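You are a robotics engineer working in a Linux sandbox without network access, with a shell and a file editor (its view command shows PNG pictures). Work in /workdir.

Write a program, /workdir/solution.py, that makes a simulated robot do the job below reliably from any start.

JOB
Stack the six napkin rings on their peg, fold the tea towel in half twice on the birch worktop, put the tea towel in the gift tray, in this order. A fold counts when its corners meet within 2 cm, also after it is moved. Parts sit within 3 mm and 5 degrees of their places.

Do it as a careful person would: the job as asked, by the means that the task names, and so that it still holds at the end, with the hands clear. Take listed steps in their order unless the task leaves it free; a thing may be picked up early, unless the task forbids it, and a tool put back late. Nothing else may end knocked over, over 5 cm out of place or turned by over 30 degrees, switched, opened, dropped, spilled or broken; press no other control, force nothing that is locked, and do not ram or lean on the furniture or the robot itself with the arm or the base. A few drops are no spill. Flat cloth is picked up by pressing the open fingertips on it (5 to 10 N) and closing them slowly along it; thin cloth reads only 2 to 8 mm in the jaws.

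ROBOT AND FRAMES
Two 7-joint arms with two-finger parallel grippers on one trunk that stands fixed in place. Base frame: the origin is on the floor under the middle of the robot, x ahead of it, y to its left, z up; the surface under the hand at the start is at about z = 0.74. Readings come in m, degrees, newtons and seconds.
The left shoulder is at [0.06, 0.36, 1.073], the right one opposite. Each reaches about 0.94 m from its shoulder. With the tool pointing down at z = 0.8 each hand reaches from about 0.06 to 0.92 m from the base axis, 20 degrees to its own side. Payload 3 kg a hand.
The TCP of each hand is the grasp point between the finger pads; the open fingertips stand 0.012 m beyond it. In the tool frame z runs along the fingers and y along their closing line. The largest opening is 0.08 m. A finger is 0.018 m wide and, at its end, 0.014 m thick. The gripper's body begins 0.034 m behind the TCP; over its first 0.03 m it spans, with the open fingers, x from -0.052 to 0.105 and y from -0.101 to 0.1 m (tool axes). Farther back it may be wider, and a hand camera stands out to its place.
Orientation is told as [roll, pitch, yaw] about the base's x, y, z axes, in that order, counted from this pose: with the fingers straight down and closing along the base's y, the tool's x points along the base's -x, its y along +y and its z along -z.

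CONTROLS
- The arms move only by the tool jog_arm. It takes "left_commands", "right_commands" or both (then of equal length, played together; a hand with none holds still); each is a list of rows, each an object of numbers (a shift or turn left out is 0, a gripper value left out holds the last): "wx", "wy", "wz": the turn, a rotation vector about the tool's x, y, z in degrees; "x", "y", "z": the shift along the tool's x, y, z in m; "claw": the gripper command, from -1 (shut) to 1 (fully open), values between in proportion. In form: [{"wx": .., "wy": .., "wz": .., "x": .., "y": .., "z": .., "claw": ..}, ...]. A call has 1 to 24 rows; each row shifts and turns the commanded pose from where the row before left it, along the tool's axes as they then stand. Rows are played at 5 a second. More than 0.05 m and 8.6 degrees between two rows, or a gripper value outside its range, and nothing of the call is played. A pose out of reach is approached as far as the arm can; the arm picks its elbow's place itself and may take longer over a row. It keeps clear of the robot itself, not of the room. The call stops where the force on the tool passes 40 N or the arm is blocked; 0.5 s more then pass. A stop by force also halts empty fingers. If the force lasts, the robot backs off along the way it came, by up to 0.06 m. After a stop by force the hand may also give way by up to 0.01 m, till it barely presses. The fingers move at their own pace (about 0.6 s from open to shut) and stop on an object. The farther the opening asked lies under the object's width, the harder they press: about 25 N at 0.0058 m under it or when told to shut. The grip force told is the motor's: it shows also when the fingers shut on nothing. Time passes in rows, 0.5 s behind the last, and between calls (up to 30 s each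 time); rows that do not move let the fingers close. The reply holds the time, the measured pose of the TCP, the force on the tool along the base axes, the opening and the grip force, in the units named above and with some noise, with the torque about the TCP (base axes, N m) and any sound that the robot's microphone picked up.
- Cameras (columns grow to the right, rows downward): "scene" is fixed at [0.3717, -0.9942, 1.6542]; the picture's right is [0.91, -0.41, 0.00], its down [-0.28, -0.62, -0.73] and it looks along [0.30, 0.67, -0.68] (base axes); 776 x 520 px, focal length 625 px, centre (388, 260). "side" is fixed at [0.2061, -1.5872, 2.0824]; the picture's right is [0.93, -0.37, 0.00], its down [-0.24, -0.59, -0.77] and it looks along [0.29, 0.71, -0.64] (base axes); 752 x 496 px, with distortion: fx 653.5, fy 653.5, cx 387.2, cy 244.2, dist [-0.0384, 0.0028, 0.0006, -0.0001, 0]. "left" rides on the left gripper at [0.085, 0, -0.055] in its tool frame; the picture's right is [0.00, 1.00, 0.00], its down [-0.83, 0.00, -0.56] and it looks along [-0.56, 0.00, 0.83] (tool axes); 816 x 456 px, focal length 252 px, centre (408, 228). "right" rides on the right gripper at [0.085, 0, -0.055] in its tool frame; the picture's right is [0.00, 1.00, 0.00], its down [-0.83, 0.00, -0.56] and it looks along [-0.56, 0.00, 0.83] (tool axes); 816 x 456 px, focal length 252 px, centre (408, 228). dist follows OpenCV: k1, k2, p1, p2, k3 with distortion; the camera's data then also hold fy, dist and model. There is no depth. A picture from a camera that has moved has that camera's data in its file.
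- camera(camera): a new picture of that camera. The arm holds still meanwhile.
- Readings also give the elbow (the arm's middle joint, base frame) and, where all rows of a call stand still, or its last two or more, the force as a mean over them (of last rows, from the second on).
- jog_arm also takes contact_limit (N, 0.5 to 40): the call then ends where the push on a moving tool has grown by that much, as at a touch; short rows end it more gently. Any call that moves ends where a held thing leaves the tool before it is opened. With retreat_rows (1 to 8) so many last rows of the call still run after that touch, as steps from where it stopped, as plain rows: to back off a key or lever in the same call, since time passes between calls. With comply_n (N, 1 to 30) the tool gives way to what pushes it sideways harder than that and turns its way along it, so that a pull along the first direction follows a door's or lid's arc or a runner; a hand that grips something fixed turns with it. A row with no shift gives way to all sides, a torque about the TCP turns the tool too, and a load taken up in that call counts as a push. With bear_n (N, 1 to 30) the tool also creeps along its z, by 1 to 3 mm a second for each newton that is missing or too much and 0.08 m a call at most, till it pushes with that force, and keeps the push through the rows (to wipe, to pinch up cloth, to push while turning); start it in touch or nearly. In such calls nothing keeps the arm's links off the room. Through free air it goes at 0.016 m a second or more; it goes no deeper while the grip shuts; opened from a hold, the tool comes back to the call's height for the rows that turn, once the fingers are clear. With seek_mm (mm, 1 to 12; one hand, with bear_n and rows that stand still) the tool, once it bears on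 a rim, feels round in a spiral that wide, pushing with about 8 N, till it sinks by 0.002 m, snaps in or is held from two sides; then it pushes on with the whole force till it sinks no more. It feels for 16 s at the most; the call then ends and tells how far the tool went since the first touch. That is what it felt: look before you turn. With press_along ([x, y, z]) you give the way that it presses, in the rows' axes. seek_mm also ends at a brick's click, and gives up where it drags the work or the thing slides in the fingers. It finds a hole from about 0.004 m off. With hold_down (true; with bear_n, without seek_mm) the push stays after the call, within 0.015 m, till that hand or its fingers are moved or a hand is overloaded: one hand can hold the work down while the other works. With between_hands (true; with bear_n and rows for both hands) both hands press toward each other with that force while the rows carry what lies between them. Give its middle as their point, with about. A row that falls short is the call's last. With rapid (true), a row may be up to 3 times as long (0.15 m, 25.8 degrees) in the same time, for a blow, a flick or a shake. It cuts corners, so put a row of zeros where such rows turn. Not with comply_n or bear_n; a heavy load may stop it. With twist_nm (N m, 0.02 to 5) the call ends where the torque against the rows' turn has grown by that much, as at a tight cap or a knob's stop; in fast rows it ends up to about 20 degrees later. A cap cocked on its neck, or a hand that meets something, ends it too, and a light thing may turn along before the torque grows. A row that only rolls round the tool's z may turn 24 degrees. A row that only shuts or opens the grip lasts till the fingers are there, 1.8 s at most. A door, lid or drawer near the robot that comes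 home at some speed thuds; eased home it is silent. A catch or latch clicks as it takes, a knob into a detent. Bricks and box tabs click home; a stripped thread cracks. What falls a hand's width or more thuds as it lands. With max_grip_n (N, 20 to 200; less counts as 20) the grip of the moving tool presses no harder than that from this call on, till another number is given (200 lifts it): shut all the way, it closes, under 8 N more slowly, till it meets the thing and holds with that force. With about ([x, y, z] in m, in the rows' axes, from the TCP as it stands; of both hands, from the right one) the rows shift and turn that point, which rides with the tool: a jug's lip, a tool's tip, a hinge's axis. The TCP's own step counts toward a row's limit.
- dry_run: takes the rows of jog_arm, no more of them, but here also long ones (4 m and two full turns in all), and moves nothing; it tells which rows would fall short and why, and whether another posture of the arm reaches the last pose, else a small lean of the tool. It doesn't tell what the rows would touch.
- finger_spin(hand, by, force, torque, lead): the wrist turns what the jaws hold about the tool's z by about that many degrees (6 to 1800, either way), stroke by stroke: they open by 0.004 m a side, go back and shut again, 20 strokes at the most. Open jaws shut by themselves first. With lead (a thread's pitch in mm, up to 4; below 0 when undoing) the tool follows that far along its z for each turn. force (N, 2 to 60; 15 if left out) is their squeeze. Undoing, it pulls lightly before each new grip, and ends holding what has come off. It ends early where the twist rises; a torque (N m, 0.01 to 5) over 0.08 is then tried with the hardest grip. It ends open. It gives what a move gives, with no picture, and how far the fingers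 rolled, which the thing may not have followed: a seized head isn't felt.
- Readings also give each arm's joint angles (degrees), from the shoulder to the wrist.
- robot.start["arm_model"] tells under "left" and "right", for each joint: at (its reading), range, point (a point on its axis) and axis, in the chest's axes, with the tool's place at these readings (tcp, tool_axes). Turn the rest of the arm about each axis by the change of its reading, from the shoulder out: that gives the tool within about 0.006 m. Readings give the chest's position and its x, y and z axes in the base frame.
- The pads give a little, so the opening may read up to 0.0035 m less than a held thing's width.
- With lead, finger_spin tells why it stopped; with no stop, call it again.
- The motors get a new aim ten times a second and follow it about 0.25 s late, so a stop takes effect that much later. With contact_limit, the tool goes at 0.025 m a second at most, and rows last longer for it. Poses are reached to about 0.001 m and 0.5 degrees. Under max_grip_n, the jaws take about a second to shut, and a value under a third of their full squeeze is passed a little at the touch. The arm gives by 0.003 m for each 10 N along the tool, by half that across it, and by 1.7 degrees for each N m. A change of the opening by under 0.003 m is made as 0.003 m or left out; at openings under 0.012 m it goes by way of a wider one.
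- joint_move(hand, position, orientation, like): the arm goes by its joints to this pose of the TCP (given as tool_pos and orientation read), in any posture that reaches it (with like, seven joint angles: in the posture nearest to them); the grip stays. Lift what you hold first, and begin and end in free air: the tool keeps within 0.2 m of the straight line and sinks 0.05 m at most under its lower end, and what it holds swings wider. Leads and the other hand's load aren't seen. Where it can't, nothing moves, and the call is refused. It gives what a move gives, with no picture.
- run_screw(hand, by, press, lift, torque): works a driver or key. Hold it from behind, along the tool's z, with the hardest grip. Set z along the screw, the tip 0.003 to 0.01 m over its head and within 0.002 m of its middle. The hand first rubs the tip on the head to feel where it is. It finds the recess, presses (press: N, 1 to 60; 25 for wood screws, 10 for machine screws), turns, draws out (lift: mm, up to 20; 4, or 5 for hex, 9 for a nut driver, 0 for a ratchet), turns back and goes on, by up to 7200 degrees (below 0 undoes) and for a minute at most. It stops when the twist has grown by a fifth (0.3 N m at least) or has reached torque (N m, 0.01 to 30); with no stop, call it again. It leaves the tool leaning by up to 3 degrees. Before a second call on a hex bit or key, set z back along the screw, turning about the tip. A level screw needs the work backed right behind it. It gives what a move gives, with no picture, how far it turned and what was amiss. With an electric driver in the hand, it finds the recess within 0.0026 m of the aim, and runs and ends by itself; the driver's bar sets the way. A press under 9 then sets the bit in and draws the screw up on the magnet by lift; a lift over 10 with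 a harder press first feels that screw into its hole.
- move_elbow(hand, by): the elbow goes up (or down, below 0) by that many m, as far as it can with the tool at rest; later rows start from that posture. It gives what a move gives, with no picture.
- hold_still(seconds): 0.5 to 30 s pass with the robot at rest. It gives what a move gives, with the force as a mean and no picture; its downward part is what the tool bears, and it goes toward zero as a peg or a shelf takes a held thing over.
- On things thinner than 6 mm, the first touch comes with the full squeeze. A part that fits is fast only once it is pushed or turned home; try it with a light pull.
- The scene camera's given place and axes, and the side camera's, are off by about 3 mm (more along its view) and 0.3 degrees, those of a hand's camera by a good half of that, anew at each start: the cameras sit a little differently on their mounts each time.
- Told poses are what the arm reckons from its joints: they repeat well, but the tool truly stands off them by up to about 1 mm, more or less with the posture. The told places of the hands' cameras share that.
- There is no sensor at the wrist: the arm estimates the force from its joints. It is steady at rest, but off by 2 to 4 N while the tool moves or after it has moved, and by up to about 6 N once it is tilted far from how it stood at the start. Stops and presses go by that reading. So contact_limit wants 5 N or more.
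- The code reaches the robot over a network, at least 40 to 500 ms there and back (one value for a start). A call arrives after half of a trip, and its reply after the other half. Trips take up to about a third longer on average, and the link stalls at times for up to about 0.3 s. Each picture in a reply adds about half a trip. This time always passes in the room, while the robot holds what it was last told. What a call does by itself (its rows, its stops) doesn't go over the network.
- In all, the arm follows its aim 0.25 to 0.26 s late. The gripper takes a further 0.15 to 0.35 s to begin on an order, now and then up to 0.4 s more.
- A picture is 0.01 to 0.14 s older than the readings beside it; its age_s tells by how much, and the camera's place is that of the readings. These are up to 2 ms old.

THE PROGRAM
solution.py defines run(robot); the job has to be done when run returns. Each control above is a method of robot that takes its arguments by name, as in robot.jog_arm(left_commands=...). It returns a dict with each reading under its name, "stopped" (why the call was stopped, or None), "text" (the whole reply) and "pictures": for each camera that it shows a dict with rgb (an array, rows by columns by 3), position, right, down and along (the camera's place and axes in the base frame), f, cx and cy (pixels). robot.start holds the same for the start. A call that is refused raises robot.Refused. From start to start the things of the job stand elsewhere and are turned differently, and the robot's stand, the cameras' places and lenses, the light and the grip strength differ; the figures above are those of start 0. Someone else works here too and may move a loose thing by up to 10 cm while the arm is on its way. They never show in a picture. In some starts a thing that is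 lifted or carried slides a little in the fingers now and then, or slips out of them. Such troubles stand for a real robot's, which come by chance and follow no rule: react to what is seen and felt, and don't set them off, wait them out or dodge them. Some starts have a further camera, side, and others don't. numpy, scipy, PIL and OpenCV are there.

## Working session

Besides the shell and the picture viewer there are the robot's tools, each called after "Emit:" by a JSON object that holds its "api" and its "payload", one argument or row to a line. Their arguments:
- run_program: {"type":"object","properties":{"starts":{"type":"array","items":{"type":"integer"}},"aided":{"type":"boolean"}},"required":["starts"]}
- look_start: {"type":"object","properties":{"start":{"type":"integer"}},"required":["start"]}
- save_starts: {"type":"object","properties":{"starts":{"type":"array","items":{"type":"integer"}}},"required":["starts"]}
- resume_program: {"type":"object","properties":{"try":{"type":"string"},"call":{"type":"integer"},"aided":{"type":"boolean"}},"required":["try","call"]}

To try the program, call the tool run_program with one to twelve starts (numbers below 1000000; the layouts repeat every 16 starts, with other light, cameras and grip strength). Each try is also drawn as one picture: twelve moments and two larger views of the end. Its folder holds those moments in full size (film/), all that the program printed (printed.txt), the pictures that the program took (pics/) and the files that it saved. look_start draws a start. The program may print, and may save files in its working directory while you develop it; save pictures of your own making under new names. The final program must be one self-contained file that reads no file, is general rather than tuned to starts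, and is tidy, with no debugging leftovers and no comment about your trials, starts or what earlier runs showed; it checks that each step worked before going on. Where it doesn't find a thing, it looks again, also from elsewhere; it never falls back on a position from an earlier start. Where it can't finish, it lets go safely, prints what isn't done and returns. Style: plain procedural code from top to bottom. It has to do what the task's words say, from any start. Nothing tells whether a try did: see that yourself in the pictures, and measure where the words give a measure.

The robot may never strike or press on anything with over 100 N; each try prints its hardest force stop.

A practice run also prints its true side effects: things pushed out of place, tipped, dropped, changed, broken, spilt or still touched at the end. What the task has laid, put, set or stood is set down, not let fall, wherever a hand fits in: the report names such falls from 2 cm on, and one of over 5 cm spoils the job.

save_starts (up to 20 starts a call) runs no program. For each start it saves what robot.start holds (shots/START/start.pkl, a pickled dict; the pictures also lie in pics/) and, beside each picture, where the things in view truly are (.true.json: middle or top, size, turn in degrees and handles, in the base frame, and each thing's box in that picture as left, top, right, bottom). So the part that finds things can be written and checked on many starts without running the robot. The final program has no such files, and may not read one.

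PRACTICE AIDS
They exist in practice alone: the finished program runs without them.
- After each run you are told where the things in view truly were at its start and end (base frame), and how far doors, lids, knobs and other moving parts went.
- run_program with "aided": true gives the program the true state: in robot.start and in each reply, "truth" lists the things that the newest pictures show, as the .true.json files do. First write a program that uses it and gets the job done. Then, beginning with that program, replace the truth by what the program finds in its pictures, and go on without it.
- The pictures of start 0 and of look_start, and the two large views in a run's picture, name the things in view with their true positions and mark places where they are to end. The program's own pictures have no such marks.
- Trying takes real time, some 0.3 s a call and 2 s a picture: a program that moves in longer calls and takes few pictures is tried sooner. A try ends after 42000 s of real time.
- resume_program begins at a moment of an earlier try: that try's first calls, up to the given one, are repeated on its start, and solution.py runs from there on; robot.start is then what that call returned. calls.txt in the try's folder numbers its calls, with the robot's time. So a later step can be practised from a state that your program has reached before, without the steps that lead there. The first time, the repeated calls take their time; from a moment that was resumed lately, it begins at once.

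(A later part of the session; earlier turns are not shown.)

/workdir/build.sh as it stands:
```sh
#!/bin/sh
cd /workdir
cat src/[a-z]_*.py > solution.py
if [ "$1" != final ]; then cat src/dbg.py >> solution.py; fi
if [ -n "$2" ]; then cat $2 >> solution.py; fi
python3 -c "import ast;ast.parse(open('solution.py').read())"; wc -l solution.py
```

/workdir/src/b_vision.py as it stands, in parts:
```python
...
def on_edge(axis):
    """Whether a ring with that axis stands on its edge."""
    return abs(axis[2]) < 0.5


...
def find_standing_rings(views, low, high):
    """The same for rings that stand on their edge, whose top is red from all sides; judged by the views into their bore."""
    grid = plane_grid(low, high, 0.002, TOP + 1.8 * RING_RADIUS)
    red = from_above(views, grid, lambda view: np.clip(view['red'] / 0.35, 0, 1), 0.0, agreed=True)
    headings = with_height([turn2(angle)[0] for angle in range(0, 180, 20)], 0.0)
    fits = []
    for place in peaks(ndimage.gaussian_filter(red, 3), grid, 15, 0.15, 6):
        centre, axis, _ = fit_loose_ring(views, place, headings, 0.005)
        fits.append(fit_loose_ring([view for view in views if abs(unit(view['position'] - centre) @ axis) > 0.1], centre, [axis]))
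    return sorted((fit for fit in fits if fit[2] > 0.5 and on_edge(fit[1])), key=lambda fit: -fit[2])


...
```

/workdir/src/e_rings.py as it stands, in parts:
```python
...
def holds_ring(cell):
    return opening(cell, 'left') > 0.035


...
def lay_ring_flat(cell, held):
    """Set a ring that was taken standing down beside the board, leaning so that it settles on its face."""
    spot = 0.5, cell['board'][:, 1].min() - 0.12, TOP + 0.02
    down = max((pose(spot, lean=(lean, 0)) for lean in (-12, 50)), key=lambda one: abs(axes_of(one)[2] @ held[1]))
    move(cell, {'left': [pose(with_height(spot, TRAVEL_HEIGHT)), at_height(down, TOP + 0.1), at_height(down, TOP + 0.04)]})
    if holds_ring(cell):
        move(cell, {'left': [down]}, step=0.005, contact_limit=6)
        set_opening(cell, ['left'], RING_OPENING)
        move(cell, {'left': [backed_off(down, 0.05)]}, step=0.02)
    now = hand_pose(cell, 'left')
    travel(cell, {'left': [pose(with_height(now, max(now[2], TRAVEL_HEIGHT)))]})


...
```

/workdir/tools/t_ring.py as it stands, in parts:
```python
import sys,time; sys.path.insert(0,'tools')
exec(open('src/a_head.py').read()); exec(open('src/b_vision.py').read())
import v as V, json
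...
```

```bash
cd /workdir; python3 - <<'E'
p='src/b_vision.py'; s=open(p).read()
s=s.replace("if fit[2] > 0.5 and on_edge(fit[1]))","if fit[2] > 0.45 and on_edge(fit[1]))"); open(p,'w').write(s)
p='src/e_rings.py'; s=open(p).read()
s=s.replace('''leaning so that it settles on its face."""
    spot =''','''leaning so that it settles on its face."""
    if not holds_ring(cell):
        return
    spot =''')
open(p,'w').write(s)
E
./build.sh final; python3 -c "import solution; print('ok')"; rm -rf __pycache__; grep -nE "open\(|truth|pickle|say\(|DBG" solution.py; awk 'length>130{print NR": "length}' solution.py; cp solution.py old/solution_066.py; cp -r src old/src_066
```

```text
1457 solution.py
ok
415: 134
1236: 135
```

Emit:
{"api": "run_program", "payload": {
  "starts": [1512,1513,1514,1515,1516,1517,1518,1519,1520,1521,1522,1523],
  "aided": false
}}

```text
start 1512: the program ran to its end; ended at 463 s after 247 calls; force stops 0; side effects: none; picture: runs/066_start1512/film.png
truly, at the start (base frame, m): napkin ring middle [0.307, 0.413, 0.758], turned -69.0 degrees; napkin ring middle [0.29, 0.497, 0.757], turned -50.0 degrees; napkin ring middle [0.415, 0.412, 0.758], turned 127.0 degrees; napkin ring middle [0.397, 0.544, 0.755], turned -93.0 degrees; napkin ring middle [0.509, 0.37, 0.758], turned 179.0 degrees; napkin ring middle [0.482, 0.497, 0.758], turned 80.0 degrees; tea towel middle [0.604, 0.188, 0.741], its own corners [[0.824, 0.379, 0.741], [0.497, 0.452, 0.75], [0.391, 0.006, 0.741], [0.719, -0.07, 0.741]], 100% lying open; birch worktop top [0.648, 0.09, 0.74], turned -90.0 degrees; gift tray top [0.483, -0.333, 0.744], turned -81.0 degrees; wooden peg middle [0.554, 0.445, 0.819], turned -94.0 degrees; ring board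 middle [0.453, 0.455, 0.744], turned -90.0 degrees
truly, at the end (base frame, m): napkin ring middle [0.553, 0.446, 0.846], turned -28.0 degrees; napkin ring middle [0.552, 0.446, 0.864], turned -38.0 degrees; napkin ring middle [0.552, 0.446, 0.792], turned 124.0 degrees; napkin ring middle [0.553, 0.445, 0.828], turned 166.0 degrees; napkin ring middle [0.552, 0.446, 0.81], turned 158.0 degrees; napkin ring middle [0.552, 0.446, 0.774], turned 101.0 degrees; tea towel middle [0.481, -0.327, 0.749], its own corners [[0.393, -0.229, 0.745], [0.391, -0.228, 0.75], [0.381, -0.234, 0.748], [0.378, -0.237, 0.746]], 26% lying open; birch worktop top [0.648, 0.09, 0.74], turned -90.0 degrees; gift tray top [0.483, -0.333, 0.744], turned -81.0 degrees; wooden peg middle [0.553, 0.446, 0.818], turned -93.0 degrees; gift tray middle [0.483, -0.333, 0.752], turned -81.0 degrees; ring board middle [0.453, 0.455, 0.744], turned -90.0 degrees
truly, parts that move: pink box inner wall turns from 90 (shut) to 0 (open) degrees: 0 at the start, 0 to 0 on the way, 0 at the end; pink box wall top turns from 90 (shut) to 0 (open) degrees: -0 at the start, -0 to -0 on the way, -0 at the end; pink box right front ear turns from 90 (shut) to 0 (open) degrees: -0 at the start, -0 to -0 on the way, -0 at the end
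Done: the rings are on the peg and the folded towel lies in the tray.

start 1513: the program ran to its end; ended at 621 s after 314 calls; force stops 0; side effects: none; picture: runs/066_start1513/film.png
truly, at the start (base frame, m): napkin ring middle [0.656, 0.45, 0.754], turned -15.0 degrees; napkin ring middle [0.384, 0.433, 0.754], turned -39.0 degrees; napkin ring middle [0.414, 0.361, 0.758], turned -98.0 degrees; napkin ring middle [0.541, 0.346, 0.758], turned 7.0 degrees; napkin ring middle [0.407, 0.272, 0.756], turned 164.0 degrees; napkin ring middle [0.508, 0.265, 0.756], turned 85.0 degrees; tea towel middle [0.65, 0.077, 0.741], its own corners [[0.841, 0.295, 0.741], [0.506, 0.323, 0.75], [0.465, -0.134, 0.741], [0.8, -0.163, 0.741]], 100% lying open; birch worktop top [0.748, -0.01, 0.74], turned -90.0 degrees; gift tray top [0.538, -0.429, 0.744], turned -99.0 degrees; wooden peg middle [0.67, 0.355, 0.818], turned -90.0 degrees; ring board middle [0.553, 0.355, 0.744], turned -90.0 degrees
truly, at the end (base frame, m): napkin ring middle [0.668, 0.356, 0.774], turned 93.0 degrees; napkin ring middle [0.667, 0.356, 0.864], turned 17.0 degrees; napkin ring middle [0.668, 0.357, 0.828], turned -164.0 degrees; napkin ring middle [0.667, 0.356, 0.792], turned -26.0 degrees; napkin ring middle [0.669, 0.355, 0.846], turned -100.0 degrees; napkin ring middle [0.669, 0.356, 0.81], turned 69.0 degrees; tea towel middle [0.531, -0.434, 0.75], its own corners [[0.477, -0.304, 0.745], [0.464, -0.328, 0.75], [0.458, -0.325, 0.748], [0.458, -0.321, 0.746]], 27% lying open; birch worktop top [0.748, -0.01, 0.74], turned -90.0 degrees; gift tray top [0.538, -0.428, 0.744], turned -99.0 degrees; wooden peg middle [0.668, 0.356, 0.818], turned -90.0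 degrees; gift tray middle [0.538, -0.428, 0.752], turned -99.0 degrees; ring board middle [0.553, 0.355, 0.744], turned -90.0 degrees
truly, parts that move: pink box inner wall turns from 90 (shut) to 0 (open) degrees: 0 at the start, 0 to 0 on the way, 0 at the end; pink box right front ear turns from 90 (shut) to 0 (open) degrees: -0 at the start, -0 to -0 on the way, -0 at the end; pink box wall top turns from 90 (shut) to 0 (open) degrees: -0 at the start, -0 to -0 on the way, -0 at the end
Not done: putting the towel in the tray, because the towel cannot be brought wholly inside the tray.

start 1514: the program ran to its end; ended at 429 s after 233 calls; force stops 0; side effects: none; picture: runs/066_start1514/film.png
truly, at the start (base frame, m): napkin ring middle [0.302, 0.423, 0.758], turned 164.0 degrees; napkin ring middle [0.28, 0.53, 0.754], turned 173.0 degrees; napkin ring middle [0.397, 0.393, 0.758], turned -40.0 degrees; napkin ring middle [0.404, 0.497, 0.758], turned -60.0 degrees; napkin ring middle [0.469, 0.359, 0.754], turned -175.0 degrees; napkin ring middle [0.483, 0.531, 0.758], turned 170.0 degrees; tea towel middle [0.664, 0.173, 0.741], its own corners [[0.82, 0.418, 0.741], [0.485, 0.395, 0.752], [0.512, -0.063, 0.741], [0.845, -0.042, 0.747]], 100% lying open; birch worktop top [0.648, 0.09, 0.74], turned -90.0 degrees; gift tray top [0.5, -0.345, 0.744], turned -96.0 degrees; wooden peg middle [0.57, 0.455, 0.818], turned -90.0 degrees; ring board middle [0.453, 0.455, 0.744], turned -90.0 degrees
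truly, at the end (base frame, m): napkin ring middle [0.569, 0.455, 0.846], turned -165.0 degrees; napkin ring middle [0.569, 0.456, 0.864], turned -177.0 degrees; napkin ring middle [0.571, 0.455, 0.828], turned -114.0 degrees; napkin ring middle [0.57, 0.456, 0.81], turned -37.0 degrees; napkin ring middle [0.569, 0.456, 0.792], turned -169.0 degrees; napkin ring middle [0.569, 0.455, 0.774], turned 169.0 degrees; tea towel middle [0.5, -0.339, 0.75], its own corners [[0.456, -0.219, 0.745], [0.456, -0.219, 0.756], [0.443, -0.218, 0.753], [0.442, -0.217, 0.749]], 26% lying open; birch worktop top [0.648, 0.09, 0.74], turned -90.0 degrees; gift tray top [0.5, -0.344, 0.744], turned -96.0 degrees; wooden peg middle [0.57, 0.455, 0.818], turned -90.0 degrees; gift tray middle [0.5, -0.344, 0.752], turned -96.0 degrees; ring board middle [0.453, 0.455, 0.744], turned -90.0 degrees
truly, parts that move: pink box inner wall turns from 90 (shut) to 0 (open) degrees: 0 at the start, 0 to 0 on the way, 0 at the end; pink box right front ear turns from 90 (shut) to 0 (open) degrees: -0 at the start, -0 to -0 on the way, -0 at the end; pink box wall top turns from 90 (shut) to 0 (open) degrees: -0 at the start, -0 to -0 on the way, -0 at the end
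Done: the rings are on the peg and the folded towel lies in the tray.

start 1515: the program ran to its end; ended at 418 s after 250 calls; force stops 0; side effects: none; picture: runs/066_start1515/film.png
truly, at the start (base frame, m): napkin ring middle [0.39, 0.25, 0.757], turned -177.0 degrees; napkin ring middle [0.388, 0.387, 0.754], turned 5.0 degrees; napkin ring middle [0.503, 0.22, 0.757], turned -115.0 degrees; napkin ring middle [0.451, 0.359, 0.758], turned 85.0 degrees; napkin ring middle [0.596, 0.217, 0.757], turned 147.0 degrees; napkin ring middle [0.617, 0.394, 0.755], turned -157.0 degrees; tea towel middle [0.705, 0.051, 0.742], its own corners [[0.899, 0.268, 0.741], [0.565, 0.299, 0.75], [0.517, -0.157, 0.741], [0.851, -0.191, 0.741]], 100% lying open; birch worktop top [0.748, -0.06, 0.74], turned -90.0 degrees; gift tray top [0.559, -0.47, 0.744], turned -84.0 degrees; wooden peg middle [0.664, 0.285, 0.82], turned -91.0 degrees; ring board middle [0.553, 0.305, 0.744], turned -90.0 degrees; gift tray middle [0.559, -0.47, 0.752], turned -84.0 degrees
truly, at the end (base frame, m): napkin ring middle [0.663, 0.286, 0.846], turned 173.0 degrees; napkin ring middle [0.665, 0.286, 0.864], turned 23.0 degrees; napkin ring middle [0.663, 0.286, 0.792], turned -25.0 degrees; napkin ring middle [0.664, 0.288, 0.828], turned 47.0 degrees; napkin ring middle [0.663, 0.286, 0.81], turned 162.0 degrees; napkin ring middle [0.663, 0.286, 0.774], turned 74.0 degrees; tea towel middle [0.55, -0.48, 0.751], its own corners [[0.456, -0.386, 0.745], [0.459, -0.386, 0.75], [0.45, -0.393, 0.748], [0.449, -0.39, 0.747]], 25% lying open; birch worktop top [0.748, -0.06, 0.74], turned -90.0 degrees; gift tray top [0.559, -0.47, 0.744], turned -84.0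 degrees; wooden peg middle [0.664, 0.286, 0.818], turned -91.0 degrees; ring board middle [0.553, 0.305, 0.744], turned -90.0 degrees; gift tray middle [0.559, -0.47, 0.752], turned -84.0 degrees
Done: the rings are on the peg and the folded towel lies in the tray.

start 1516: the program ran to its end; ended at 502 s after 249 calls; force stops 0; side effects: none; picture: runs/066_start1516/film.png
truly, at the start (base frame, m): napkin ring middle [0.355, 0.416, 0.758], turned -118.0 degrees; napkin ring middle [0.353, 0.53, 0.756], turned -72.0 degrees; napkin ring middle [0.454, 0.413, 0.758], turned -130.0 degrees; napkin ring middle [0.43, 0.545, 0.755], turned -129.0 degrees; napkin ring middle [0.532, 0.413, 0.758], turned 10.0 degrees; napkin ring middle [0.563, 0.548, 0.755], turned 91.0 degrees; tea towel middle [0.687, 0.199, 0.741], its own corners [[0.912, 0.384, 0.741], [0.585, 0.464, 0.75], [0.469, 0.023, 0.741], [0.795, -0.063, 0.741]], 100% lying open; birch worktop top [0.698, 0.09, 0.74], turned -90.0 degrees; gift tray top [0.518, -0.336, 0.744], turned -98.0 degrees; ring board middle [0.503, 0.455, 0.744], turned -90.0 degrees; wooden peg middle [0.647, 0.46, 0.819], turned -117.0 degrees
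truly, at the end (base frame, m): napkin ring middle [0.646, 0.459, 0.846], turned -178.0 degrees; napkin ring middle [0.644, 0.459, 0.864], turned -22.0 degrees; napkin ring middle [0.645, 0.46, 0.81], turned 148.0 degrees; napkin ring middle [0.646, 0.458, 0.828], turned 142.0 degrees; napkin ring middle [0.646, 0.458, 0.774], turned -3.0 degrees; napkin ring middle [0.645, 0.459, 0.792], turned -14.0 degrees; tea towel middle [0.517, -0.327, 0.749], its own corners [[0.477, -0.206, 0.745], [0.476, -0.207, 0.753], [0.464, -0.204, 0.754], [0.462, -0.204, 0.747]], 26% lying open; birch worktop top [0.698, 0.09, 0.74], turned -90.0 degrees; gift tray top [0.518, -0.333, 0.744], turned -98.0 degrees; wooden peg middle [0.645, 0.459, 0.818], turned -117.0 degrees; gift tray middle [0.518, -0.333, 0.752], turned -98.0 degrees; ring board middle [0.503, 0.455, 0.744], turned -90.0 degrees
truly, parts that move: pink box inner wall turns from 90 (shut) to 0 (open) degrees: 0 at the start, 0 to 0 on the way, 0 at the end; pink box right front ear turns from 90 (shut) to 0 (open) degrees: -0 at the start, -0 to -0 on the way, -0 at the end; pink box wall top turns from 90 (shut) to 0 (open) degrees: -0 at the start, -0 to -0 on the way, -0 at the end
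Done: the rings are on the peg and the folded towel lies in the tray.

start 1517: the program ran to its end; ended at 418 s after 235 calls; force stops 0; side effects: none; picture: runs/066_start1517/film.png
truly, at the start (base frame, m): napkin ring middle [0.426, 0.313, 0.758], turned 90.0 degrees; napkin ring middle [0.426, 0.397, 0.758], turned 160.0 degrees; napkin ring middle [0.516, 0.284, 0.759], turned -46.0 degrees; napkin ring middle [0.499, 0.43, 0.758], turned 19.0 degrees; napkin ring middle [0.611, 0.266, 0.756], turned -160.0 degrees; napkin ring middle [0.582, 0.397, 0.758], turned 80.0 degrees; tea towel middle [0.646, 0.073, 0.741], its own corners [[0.867, 0.263, 0.741], [0.539, 0.338, 0.75], [0.433, -0.11, 0.741], [0.761, -0.186, 0.741]], 100% lying open; birch worktop top [0.748, -0.01, 0.74], turned -90.0 degrees; gift tray top [0.535, -0.429, 0.744], turned -84.0 degrees; wooden peg middle [0.67, 0.355, 0.818], turned -90.0 degrees; ring board middle [0.553, 0.355, 0.744], turned -90.0 degrees; card leaflet middle [1.042, -0.01, 0.873], turned -90.0 degrees
truly, at the end (base frame, m): napkin ring middle [0.67, 0.356, 0.846], turned 29.0 degrees; napkin ring middle [0.669, 0.355, 0.864], turned 110.0 degrees; napkin ring middle [0.67, 0.355, 0.828], turned -92.0 degrees; napkin ring middle [0.669, 0.356, 0.792], turned -6.0 degrees; napkin ring middle [0.67, 0.356, 0.81], turned 169.0 degrees; napkin ring middle [0.67, 0.355, 0.774], turned 1.0 degrees; tea towel middle [0.526, -0.431, 0.75], its own corners [[0.427, -0.337, 0.745], [0.433, -0.344, 0.75], [0.423, -0.349, 0.748], [0.419, -0.345, 0.747]], 25% lying open; birch worktop top [0.748, -0.01, 0.74], turned -90.0 degrees; gift tray top [0.535, -0.429, 0.744], turned -84.0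 degrees; wooden peg middle [0.67, 0.355, 0.818], turned -90.0 degrees; ring board middle [0.553, 0.355, 0.744], turned -90.0 degrees; gift tray middle [0.535, -0.429, 0.752], turned -84.0 degrees
truly, parts that move: pink box inner wall turns from 90 (shut) to 0 (open) degrees: 0 at the start, 0 to 0 on the way, 0 at the end; pink box wall top turns from 90 (shut) to 0 (open) degrees: -0 at the start, -0 to -0 on the way, -0 at the end; pink box front wall turns from 90 (shut) to 0 (open) degrees: -0 at the start, -0 to -0 on the way, -0 at the end
Done: the rings are on the peg and the folded towel lies in the tray.

start 1518: the program ran to its end; ended at 406 s after 221 calls; force stops 0; side effects: none; picture: runs/066_start1518/film.png
truly, at the start (base frame, m): napkin ring middle [0.381, 0.271, 0.755], turned 112.0 degrees; napkin ring middle [0.426, 0.347, 0.758], turned 160.0 degrees; napkin ring middle [0.469, 0.216, 0.755], turned 92.0 degrees; napkin ring middle [0.504, 0.347, 0.758], turned -60.0 degrees; napkin ring middle [0.581, 0.263, 0.759], turned 9.0 degrees; napkin ring middle [0.582, 0.347, 0.758], turned 80.0 degrees; tea towel middle [0.667, 0.009, 0.741], its own corners [[0.864, 0.223, 0.741], [0.53, 0.259, 0.75], [0.476, -0.197, 0.741], [0.81, -0.235, 0.741]], 100% lying open; birch worktop top [0.748, -0.06, 0.74], turned -90.0 degrees; gift tray top [0.567, -0.487, 0.744], turned -85.0 degrees; wooden peg middle [0.67, 0.305, 0.818], turned -90.0 degrees; ring board middle [0.553, 0.305, 0.744], turned -90.0 degrees
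truly, at the end (base frame, m): napkin ring middle [0.671, 0.305, 0.864], turned 113.0 degrees; napkin ring middle [0.67, 0.305, 0.846], turned 100.0 degrees; napkin ring middle [0.67, 0.305, 0.828], turned -177.0 degrees; napkin ring middle [0.669, 0.305, 0.81], turned -108.0 degrees; napkin ring middle [0.67, 0.306, 0.774], turned -14.0 degrees; napkin ring middle [0.669, 0.305, 0.792], turned 92.0 degrees; tea towel middle [0.56, -0.486, 0.749], its own corners [[0.471, -0.383, 0.745], [0.47, -0.391, 0.75], [0.463, -0.392, 0.748], [0.462, -0.392, 0.746]], 26% lying open; birch worktop top [0.748, -0.06, 0.74], turned -90.0 degrees; gift tray top [0.567, -0.487, 0.744], turned -85.0 degrees; wooden peg middle [0.67, 0.305, 0.818], turned -90.0 degrees; ring board middle [0.553, 0.305, 0.744], turned -90.0 degrees; gift tray middle [0.567, -0.487, 0.752], turned -85.0 degrees
truly, parts that move: pink box inner wall turns from 90 (shut) to 0 (open) degrees: 0 at the start, 0 to 0 on the way, 0 at the end; pink box right front ear turns from 90 (shut) to 0 (open) degrees: -0 at the start, -0 to -0 on the way, -0 at the end; pink box wall top turns from 90 (shut) to 0 (open) degrees: -0 at the start, -0 to -0 on the way, -0 at the end
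Done: the rings are on the peg and the folded towel lies in the tray.

start 1519: the program ran to its end; ended at 410 s after 243 calls; force stops 0; side effects: none; picture: runs/066_start1519/film.png
truly, at the start (base frame, m): napkin ring middle [0.326, 0.229, 0.754], turned 1.0 degrees; napkin ring middle [0.408, 0.23, 0.758], turned -162.0 degrees; napkin ring middle [0.493, 0.27, 0.759], turned 40.0 degrees; napkin ring middle [0.428, 0.371, 0.758], turned 22.0 degrees; napkin ring middle [0.595, 0.214, 0.756], turned -114.0 degrees; napkin ring middle [0.524, 0.398, 0.755], turned 9.0 degrees; tea towel middle [0.635, 0.043, 0.742], its own corners [[0.834, 0.256, 0.741], [0.501, 0.295, 0.75], [0.442, -0.16, 0.741], [0.776, -0.202, 0.741]], 100% lying open; birch worktop top [0.698, -0.06, 0.74], turned -90.0 degrees; gift tray top [0.481, -0.413, 0.744], turned -92.0 degrees; wooden peg middle [0.615, 0.294, 0.819], turned -90.0 degrees; ring board middle [0.503, 0.305, 0.744], turned -90.0 degrees; gift tray middle [0.481, -0.413, 0.752], turned -92.0 degrees
truly, at the end (base frame, m): napkin ring middle [0.616, 0.295, 0.864], turned 11.0 degrees; napkin ring middle [0.617, 0.294, 0.846], turned -162.0 degrees; napkin ring middle [0.617, 0.294, 0.792], turned 19.0 degrees; napkin ring middle [0.618, 0.294, 0.828], turned -49.0 degrees; napkin ring middle [0.617, 0.295, 0.774], turned -145.0 degrees; napkin ring middle [0.616, 0.295, 0.81], turned -61.0 degrees; tea towel middle [0.469, -0.404, 0.748], its own corners [[0.405, -0.289, 0.745], [0.404, -0.289, 0.751], [0.397, -0.29, 0.748], [0.396, -0.289, 0.747]], 26% lying open; birch worktop top [0.698, -0.06, 0.74], turned -90.0 degrees; gift tray top [0.481, -0.412, 0.744], turned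 -92.0 degrees; wooden peg middle [0.617, 0.294, 0.818], turned -90.0 degrees; gift tray middle [0.481, -0.412, 0.752], turned -92.0 degrees; ring board middle [0.503, 0.305, 0.744], turned -90.0 degrees
Done: the rings are on the peg and the folded towel lies in the tray.

start 1520: the program ran to its end; ended at 408 s after 240 calls; force stops 0; side effects: none; picture: runs/066_start1520/film.png
truly, at the start (base frame, m): napkin ring middle [0.39, 0.337, 0.757], turned 148.0 degrees; napkin ring middle [0.395, 0.437, 0.754], turned 158.0 degrees; napkin ring middle [0.504, 0.313, 0.758], turned -130.0 degrees; napkin ring middle [0.493, 0.432, 0.758], turned 113.0 degrees; napkin ring middle [0.608, 0.268, 0.757], turned 7.0 degrees; napkin ring middle [0.564, 0.432, 0.758], turned -92.0 degrees; tea towel middle [0.677, 0.07, 0.741], its own corners [[0.897, 0.261, 0.741], [0.569, 0.333, 0.75], [0.465, -0.113, 0.741], [0.792, -0.187, 0.741]], 100% lying open; birch worktop top [0.748, -0.01, 0.74], turned -90.0 degrees; gift tray top [0.568, -0.409, 0.744], turned -91.0 degrees; wooden peg middle [0.67, 0.355, 0.818], turned -90.0 degrees; ring board middle [0.553, 0.355, 0.744], turned -90.0 degrees
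truly, at the end (base frame, m): napkin ring middle [0.67, 0.356, 0.846], turned 150.0 degrees; napkin ring middle [0.669, 0.354, 0.864], turned -125.0 degrees; napkin ring middle [0.67, 0.356, 0.792], turned -105.0 degrees; napkin ring middle [0.67, 0.355, 0.828], turned 71.0 degrees; napkin ring middle [0.669, 0.356, 0.81], turned -17.0 degrees; napkin ring middle [0.67, 0.356, 0.774], turned -100.0 degrees; tea towel middle [0.566, -0.412, 0.75], its own corners [[0.494, -0.301, 0.745], [0.493, -0.304, 0.75], [0.484, -0.304, 0.748], [0.482, -0.305, 0.746]], 26% lying open; birch worktop top [0.748, -0.01, 0.74], turned -90.0 degrees; gift tray top [0.568, -0.409, 0.744], turned -91.0 degrees; wooden peg middle [0.669, 0.355, 0.818], turned -90.0 degrees; ring board middle [0.553, 0.355, 0.744], turned -90.0 degrees; gift tray middle [0.568, -0.409, 0.752], turned -91.0 degrees
Done: the rings are on the peg and the folded towel lies in the tray.

start 1521: the program ran to its end; ended at 470 s after 253 calls; force stops 0; side effects: none; picture: runs/066_start1521/film.png
truly, at the start (base frame, m): napkin ring middle [0.289, 0.271, 0.757], turned -130.0 degrees; napkin ring middle [0.307, 0.39, 0.755], turned 133.0 degrees; napkin ring middle [0.438, 0.257, 0.758], turned 174.0 degrees; napkin ring middle [0.404, 0.347, 0.758], turned -60.0 degrees; napkin ring middle [0.511, 0.219, 0.756], turned -48.0 degrees; napkin ring middle [0.57, 0.392, 0.756], turned 92.0 degrees; tea towel middle [0.688, 0.034, 0.742], its own corners [[0.859, 0.268, 0.741], [0.526, 0.261, 0.768], [0.522, -0.19, 0.741], [0.851, -0.191, 0.757]], 100% lying open; birch worktop top [0.648, -0.06, 0.74], turned -90.0 degrees; gift tray top [0.48, -0.49, 0.744], turned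 -101.0 degrees; wooden peg middle [0.57, 0.305, 0.818], turned -90.0 degrees; ring board middle [0.453, 0.305, 0.744], turned -90.0 degrees; card leaflet middle [0.942, -0.06, 0.873], turned -90.0 degrees
truly, at the end (base frame, m): napkin ring middle [0.57, 0.307, 0.864], turned -135.0 degrees; napkin ring middle [0.569, 0.307, 0.846], turned -152.0 degrees; napkin ring middle [0.57, 0.306, 0.81], turned 136.0 degrees; napkin ring middle [0.57, 0.307, 0.828], turned -18.0 degrees; napkin ring middle [0.569, 0.307, 0.792], turned 32.0 degrees; napkin ring middle [0.568, 0.307, 0.774], turned -168.0 degrees; tea towel middle [0.478, -0.485, 0.749], its own corners [[0.439, -0.359, 0.745], [0.44, -0.359, 0.752], [0.428, -0.357, 0.749], [0.429, -0.357, 0.747]], 26% lying open; birch worktop top [0.648, -0.06, 0.74], turned -90.0 degrees; gift tray top [0.48, -0.49, 0.744], turned -101.0 degrees; wooden peg middle [0.569, 0.306, 0.818], turned -90.0 degrees; ring board middle [0.453, 0.305, 0.744], turned -90.0 degrees; gift tray middle [0.48, -0.49, 0.752], turned -101.0 degrees
truly, parts that move: pink box inner wall turns from 90 (shut) to 0 (open) degrees: 0 at the start, 0 to 0 on the way, 0 at the end; pink box right front ear turns from 90 (shut) to 0 (open) degrees: -0 at the start, -0 to -0 on the way, -0 at the end; pink box wall top turns from 90 (shut) to 0 (open) degrees: -0 at the start, -0 to -0 on the way, -0 at the end
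Done: the rings are on the peg and the folded towel lies in the tray.

start 1522: the program ran to its end; ended at 477 s after 249 calls; force stops 0; side effects: none; picture: runs/066_start1522/film.png
truly, at the start (base frame, m): napkin ring middle [0.29, 0.265, 0.757], turned 12.0 degrees; napkin ring middle [0.484, 0.213, 0.756], turned -96.0 degrees; napkin ring middle [0.41, 0.219, 0.757], turned 134.0 degrees; napkin ring middle [0.358, 0.365, 0.758], turned -51.0 degrees; napkin ring middle [0.546, 0.211, 0.755], turned 87.0 degrees; napkin ring middle [0.484, 0.363, 0.758], turned -107.0 degrees; tea towel middle [0.603, 0.044, 0.742], its own corners [[0.751, 0.294, 0.741], [0.417, 0.26, 0.75], [0.458, -0.196, 0.741], [0.793, -0.165, 0.741]], 100% lying open; birch worktop top [0.648, -0.06, 0.74], turned -90.0 degrees; gift tray top [0.512, -0.494, 0.744], turned -91.0 degrees; wooden peg middle [0.57, 0.303, 0.819], turned -90.0 degrees; ring board middle [0.453, 0.305, 0.744], turned -90.0 degrees; card leaflet middle [0.942, -0.06, 0.873], turned -90.0 degrees
truly, at the end (base frame, m): napkin ring middle [0.569, 0.304, 0.864], turned 21.0 degrees; napkin ring middle [0.569, 0.304, 0.828], turned -80.0 degrees; napkin ring middle [0.569, 0.304, 0.792], turned -136.0 degrees; napkin ring middle [0.57, 0.303, 0.846], turned -80.0 degrees; napkin ring middle [0.57, 0.303, 0.81], turned 78.0 degrees; napkin ring middle [0.569, 0.305, 0.774], turned -41.0 degrees; tea towel middle [0.508, -0.484, 0.75], its own corners [[0.45, -0.369, 0.745], [0.44, -0.371, 0.749], [0.433, -0.372, 0.747], [0.435, -0.368, 0.745]], 27% lying open; birch worktop top [0.648, -0.06, 0.74], turned -90.0 degrees; gift tray top [0.511, -0.491, 0.744], turned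 -92.0 degrees; wooden peg middle [0.57, 0.304, 0.818], turned -90.0 degrees; ring board middle [0.453, 0.305, 0.744], turned -90.0 degrees; gift tray middle [0.511, -0.491, 0.752], turned -92.0 degrees
truly, parts that move: pink box inner wall turns from 90 (shut) to 0 (open) degrees: 0 at the start, 0 to 0 on the way, 0 at the end; pink box wall top turns from 90 (shut) to 0 (open) degrees: -0 at the start, -0 to -0 on the way, -0 at the end; pink box front wall turns from 90 (shut) to 0 (open) degrees: -0 at the start, -0 to -0 on the way, -0 at the end
Done: the rings are on the peg and the folded towel lies in the tray.

start 1523: the program ran to its end; ended at 409 s after 240 calls; force stops 0; side effects: none; picture: runs/066_start1523/film.png
truly, at the start (base frame, m): napkin ring middle [0.427, 0.313, 0.758], turned 89.0 degrees; napkin ring middle [0.413, 0.426, 0.758], turned -155.0 degrees; napkin ring middle [0.504, 0.313, 0.758], turned -130.0 degrees; napkin ring middle [0.504, 0.397, 0.758], turned -60.0 degrees; napkin ring middle [0.576, 0.329, 0.759], turned 26.0 degrees; napkin ring middle [0.621, 0.438, 0.757], turned -83.0 degrees; tea towel middle [0.707, 0.111, 0.742], its own corners [[0.919, 0.31, 0.741], [0.589, 0.371, 0.75], [0.501, -0.08, 0.741], [0.832, -0.143, 0.741]], 100% lying open; birch worktop top [0.748, -0.01, 0.74], turned -90.0 degrees; gift tray top [0.612, -0.445, 0.744], turned -95.0 degrees; wooden peg middle [0.636, 0.339, 0.82], turned -84.0 degrees; ring board middle [0.553, 0.355, 0.744], turned -90.0 degrees
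truly, at the end (base frame, m): napkin ring middle [0.636, 0.339, 0.846], turned 62.0 degrees; napkin ring middle [0.634, 0.339, 0.864], turned 145.0 degrees; napkin ring middle [0.635, 0.339, 0.81], turned -151.0 degrees; napkin ring middle [0.635, 0.338, 0.828], turned -120.0 degrees; napkin ring middle [0.635, 0.339, 0.774], turned -21.0 degrees; napkin ring middle [0.635, 0.339, 0.792], turned 1.0 degrees; tea towel middle [0.601, -0.435, 0.749], its own corners [[0.543, -0.317, 0.745], [0.543, -0.318, 0.752], [0.534, -0.319, 0.75], [0.533, -0.317, 0.748]], 26% lying open; birch worktop top [0.748, -0.01, 0.74], turned -90.0 degrees; gift tray top [0.612, -0.444, 0.744], turned -95.0 degrees; wooden peg middle [0.635, 0.338, 0.818], turned -83.0 degrees; ring board middle [0.553, 0.355, 0.744], turned -90.0 degrees; gift tray middle [0.612, -0.444, 0.752], turned -95.0 degrees
truly, parts that move: pink box inner wall turns from 90 (shut) to 0 (open) degrees: 0 at the start, 0 to 0 on the way, 0 at the end; pink box wall top turns from 90 (shut) to 0 (open) degrees: -0 at the start, -0 to -0 on the way, -0 at the end; pink box right front ear turns from 90 (shut) to 0 (open) degrees: -0 at the start, -0 to -0 on the way, -0 at the end
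Done: the rings are on the peg and the folded towel lies in the tray.
```

```bash
cd /workdir; cat > tools/spread.py <<'E'
import numpy as np,sys
for k,C in eval(sys.stdin.read()).items():
    C=np.array(C,float); print(k, round(max(np.linalg.norm(a-b) for a in C for b in C),1),end='; ')
E
python3 tools/spread.py <<'E'
{1512:[[393,-229,745],[391,-228,750],[381,-234,748],[378,-237,746]],
1513:[[477,-304,745],[464,-328,750],[458,-325,748],[458,-321,746]],
1514:[[456,-219,745],[456,-219,756],[443,-218,753],[442,-217,749]],
1515:[[456,-386,745],[459,-386,750],[450,-393,748],[449,-390,747]],
1516:[[477,-206,745],[476,-207,753],[464,-204,754],[462,-204,747]],
1517:[[427,-337,745],[433,-344,750],[423,-349,748],[419,-345,747]],
1518:[[471,-383,745],[470,-391,750],[463,-392,748],[462,-392,746]],
1519:[[405,-289,745],[404,-289,751],[397,-290,748],[396,-289,747]],
1520:[[494,-301,745],[493,-304,750],[484,-304,748],[482,-305,746]],
1521:[[439,-359,745],[440,-359,752],[428,-357,749],[429,-357,747]],
1522:[[450,-369,745],[440,-371,749],[433,-372,747],[435,-368,745]],
1523:[[543,-317,745],[543,-318,752],[534,-319,750],[533,-317,748]]}
E
echo; ls runs/066_start1513/pics | grep right.png | tail -42 | tr '\n' ' '; tail -112 runs/066_start1513/calls.txt | awk '{printf "%s:%s%s ", $1,$2,substr($4,1,1)}'
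```

```text
1512 17.0; 1513 28.5; 1514 15.8; 1515 11.6; 1516 15.9; 1517 14.4; 1518 12.8; 1519 9.2; 1520 12.7; 1521 12.5; 1522 17.4; 1523 10.8; 
012_right.png 016_right.png 027_right.png 042_right.png 171_right.png 174_right.png 176_right.png 180_right.png 183_right.png 186_right.png 196_right.png 199_right.png 216_right.png 219_right.png 235_right.png 238_right.png 240_right.png 249_right.png 251_right.png 253_right.png 269_right.png 271_right.png 273_right.png 282_right.png 284_right.png 286_right.png 294_right.png 297_right.png 299_right.png 307_right.png 309_right.png 311_right.png 320_right.png 322_right.png 324_right.png 332_right.png 335_right.png 337_right.png 345_right.png 347_right.png 349_right.png 358_right.png 203:419.2j 204:421.4j 205:423.6j 206:428.2j 207:430.0j 208:431.5j 209:433.4j 210:433.9c 211:436.7j 212:437.2c 213:441.5j 214:441.9c 215:443.7j 216:446.0j 217:448.1j 218:456.5j 219:458.6j 220:464.4j 221:467.7j 222:468.9j 223:471.2j 224:473.4j 225:479.1j 226:481.1j 227:482.9j 228:483.3c 229:485.3j 230:485.8c 231:489.3j 232:489.8c 233:491.6j 234:493.9j 235:496.0j 236:497.2j 237:498.8j 238:500.4j 239:502.2j 240:502.6c 241:504.5j 242:505.0c 243:508.7j 244:509.1c 245:511.0j 246:513.2j 247:515.3j 248:516.5j 249:518.0j 250:519.5j 251:521.2j 252:521.6c 253:523.4j 254:523.8c 255:527.5j 256:528.0c 257:529.9j 258:532.4j 259:534.5j 260:535.7j 261:537.4j 262:538.9j 263:540.7j 264:541.1c 265:542.9j 266:543.4c 267:547.1j 268:547.5c 269:549.3j 270:551.5j 271:553.7j 272:554.8j 273:556.3j 274:557.9j 275:559.9j 276:560.3c 277:562.1j 278:562.5c 279:566.2j 280:566.6c 281:568.4j 282:570.7j 283:572.8j 284:573.9j 285:575.5j 286:577.0j 287:578.7j 288:579.1c 289:580.9j 290:581.3c 291:585.1j 292:585.6c 293:587.4j 294:590.1j 295:592.2j 296:593.4j 297:595.1j 298:596.6j 299:598.3j 300:598.8c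 301:600.5j 302:600.9c 303:604.7j 304:605.2c 305:607.1j 306:609.3j 307:611.5j 308:612.7j 309:614.2j 310:615.8j 311:617.5j 312:617.9c 313:619.4j 314:620.6j 
```

View /workdir/runs/066_start1513/film.png

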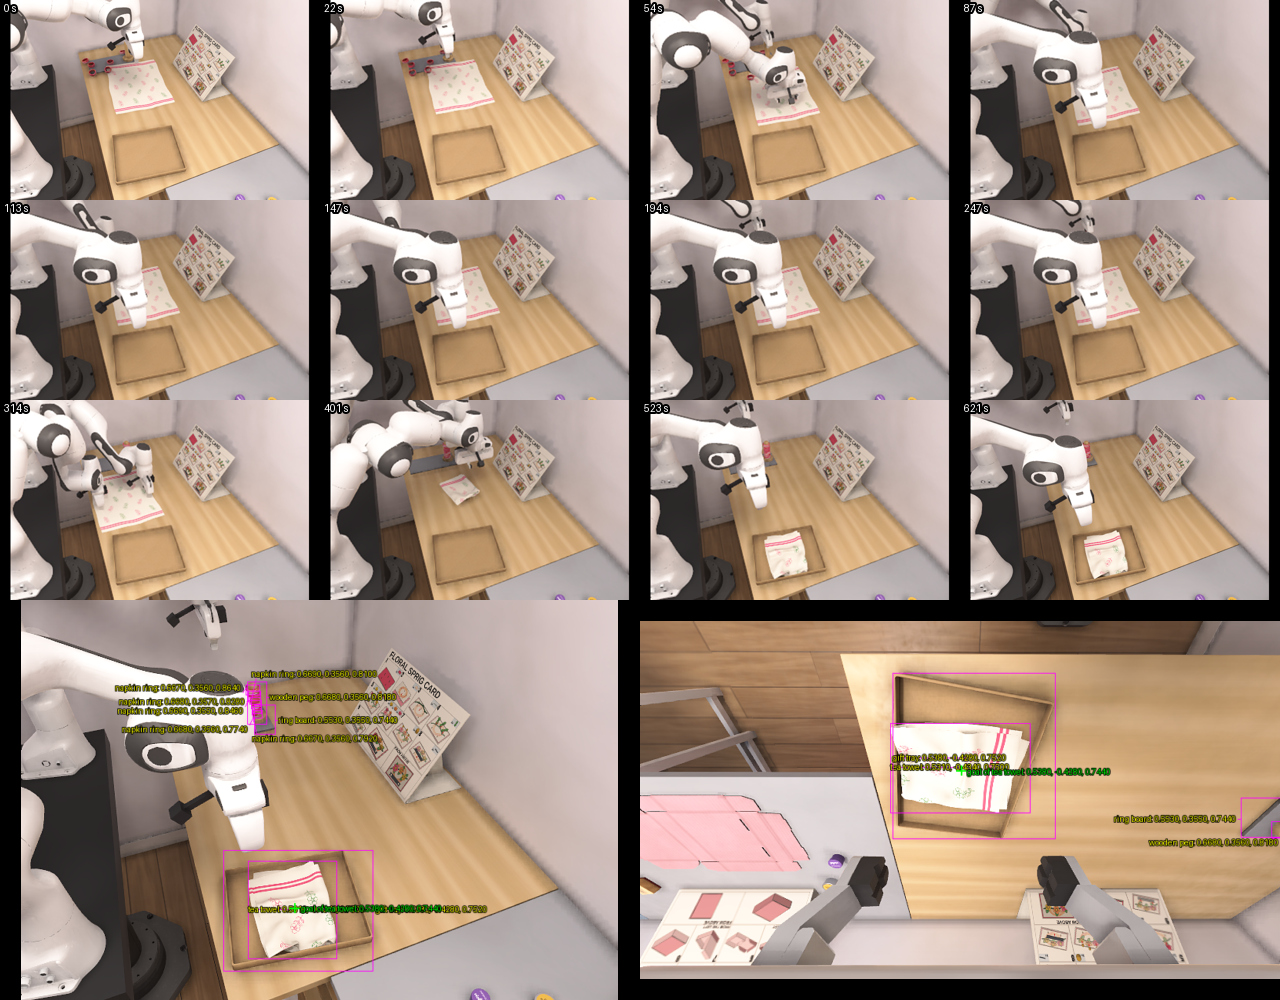

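```bash
cd /workdir; ls; ls runs/066_start1513 runs/066_start1513/pics | head -80; cat runs/066_start1513/printed.txt; sed -n 200,370p runs/066_start1513/calls.txt | cut -c1-160
```

```text
build.sh
exp
old
pics
runs
shots
solution.py
src
start0
tools
view
runs/066_start1513:
calls.txt
film
film.png
pics
printed.txt
solution.py

runs/066_start1513/pics:
000_left.json
000_left.png
000_right.json
000_right.png
000_scene.json
000_scene.png
000_side.json
000_side.png
004_left.json
004_left.png
005_right.json
005_right.png
007_left.json
007_left.png
008_right.json
008_right.png
012_right.json
012_right.png
015_left.json
015_left.png
016_right.json
016_right.png
018_left.json
018_left.png
027_right.json
027_right.png
041_left.json
041_left.png
042_right.json
042_right.png
046_left.json
046_left.png
048_left.json
048_left.png
051_left.json
051_left.png
059_left.json
059_left.png
061_left.json
061_left.png
064_left.json
064_left.png
069_left.json
069_left.png
071_left.json
071_left.png
079_left.json
079_left.png
081_left.json
081_left.png
084_left.json
084_left.png
088_left.json
088_left.png
091_left.json
091_left.png
093_left.json
093_left.png
100_left.json
100_left.png
103_left.json
103_left.png
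105_left.json
105_left.png
110_left.json
110_left.png
112_left.json
112_left.png
120_left.json
120_left.png
122_left.json
Not done: putting the towel in the tray, because the towel cannot be brought wholly inside the tray.
200 411.4 s camera
201 416.8 s jog_arm
202 417.3 s camera
203 419.2 s jog_arm
204 421.4 s jog_arm
205 423.6 s jog_arm
206 428.2 s jog_arm
207 430.0 s jog_arm
208 431.5 s jog_arm
209 433.4 s jog_arm
210 433.9 s camera
211 436.7 s jog_arm
212 437.2 s camera
213 441.5 s jog_arm
214 441.9 s camera
215 443.7 s jog_arm
216 446.0 s jog_arm
217 448.1 s jog_arm
218 456.5 s jog_arm
219 458.6 s jog_arm
220 464.4 s jog_arm
221 467.7 s jog_arm
222 468.9 s jog_arm
223 471.2 s jog_arm
224 473.4 s jog_arm
225 479.1 s jog_arm
226 481.1 s jog_arm
227 482.9 s jog_arm
228 483.3 s camera
229 485.3 s jog_arm
230 485.8 s camera
231 489.3 s jog_arm
232 489.8 s camera
233 491.6 s jog_arm
234 493.9 s jog_arm
235 496.0 s jog_arm
236 497.2 s jog_arm
237 498.8 s jog_arm
238 500.4 s jog_arm
239 502.2 s jog_arm
240 502.6 s camera
241 504.5 s jog_arm
242 505.0 s camera
243 508.7 s jog_arm
244 509.1 s camera
245 511.0 s jog_arm
246 513.2 s jog_arm
247 515.3 s jog_arm
248 516.5 s jog_arm
249 518.0 s jog_arm
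250 519.5 s jog_arm
251 521.2 s jog_arm
252 521.6 s camera
253 523.4 s jog_arm
254 523.8 s camera
255 527.5 s jog_arm
256 528.0 s camera
257 529.9 s jog_arm
258 532.4 s jog_arm
259 534.5 s jog_arm
260 535.7 s jog_arm
261 537.4 s jog_arm
262 538.9 s jog_arm
263 540.7 s jog_arm
264 541.1 s camera
265 542.9 s jog_arm
266 543.4 s camera
267 547.1 s jog_arm
268 547.5 s camera
269 549.3 s jog_arm
270 551.5 s jog_arm
271 553.7 s jog_arm
272 554.8 s jog_arm
273 556.3 s jog_arm
274 557.9 s jog_arm
275 559.9 s jog_arm
276 560.3 s camera
277 562.1 s jog_arm
278 562.5 s camera
279 566.2 s jog_arm
280 566.6 s camera
281 568.4 s jog_arm
282 570.7 s jog_arm
283 572.8 s jog_arm
284 573.9 s jog_arm
285 575.5 s jog_arm
286 577.0 s jog_arm
287 578.7 s jog_arm
288 579.1 s camera
289 580.9 s jog_arm
290 581.3 s camera
291 585.1 s jog_arm
292 585.6 s camera
293 587.4 s jog_arm
294 590.1 s jog_arm
295 592.2 s jog_arm
296 593.4 s jog_arm
297 595.1 s jog_arm
298 596.6 s jog_arm
299 598.3 s jog_arm
300 598.8 s camera
301 600.5 s jog_arm
302 600.9 s camera
303 604.7 s jog_arm
304 605.2 s camera
305 607.1 s jog_arm
306 609.3 s jog_arm
307 611.5 s jog_arm
308 612.7 s jog_arm
309 614.2 s jog_arm
310 615.8 s jog_arm
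311 617.5 s jog_arm
312 617.9 s camera
313 619.4 s jog_arm
314 620.6 s jog_arm
```

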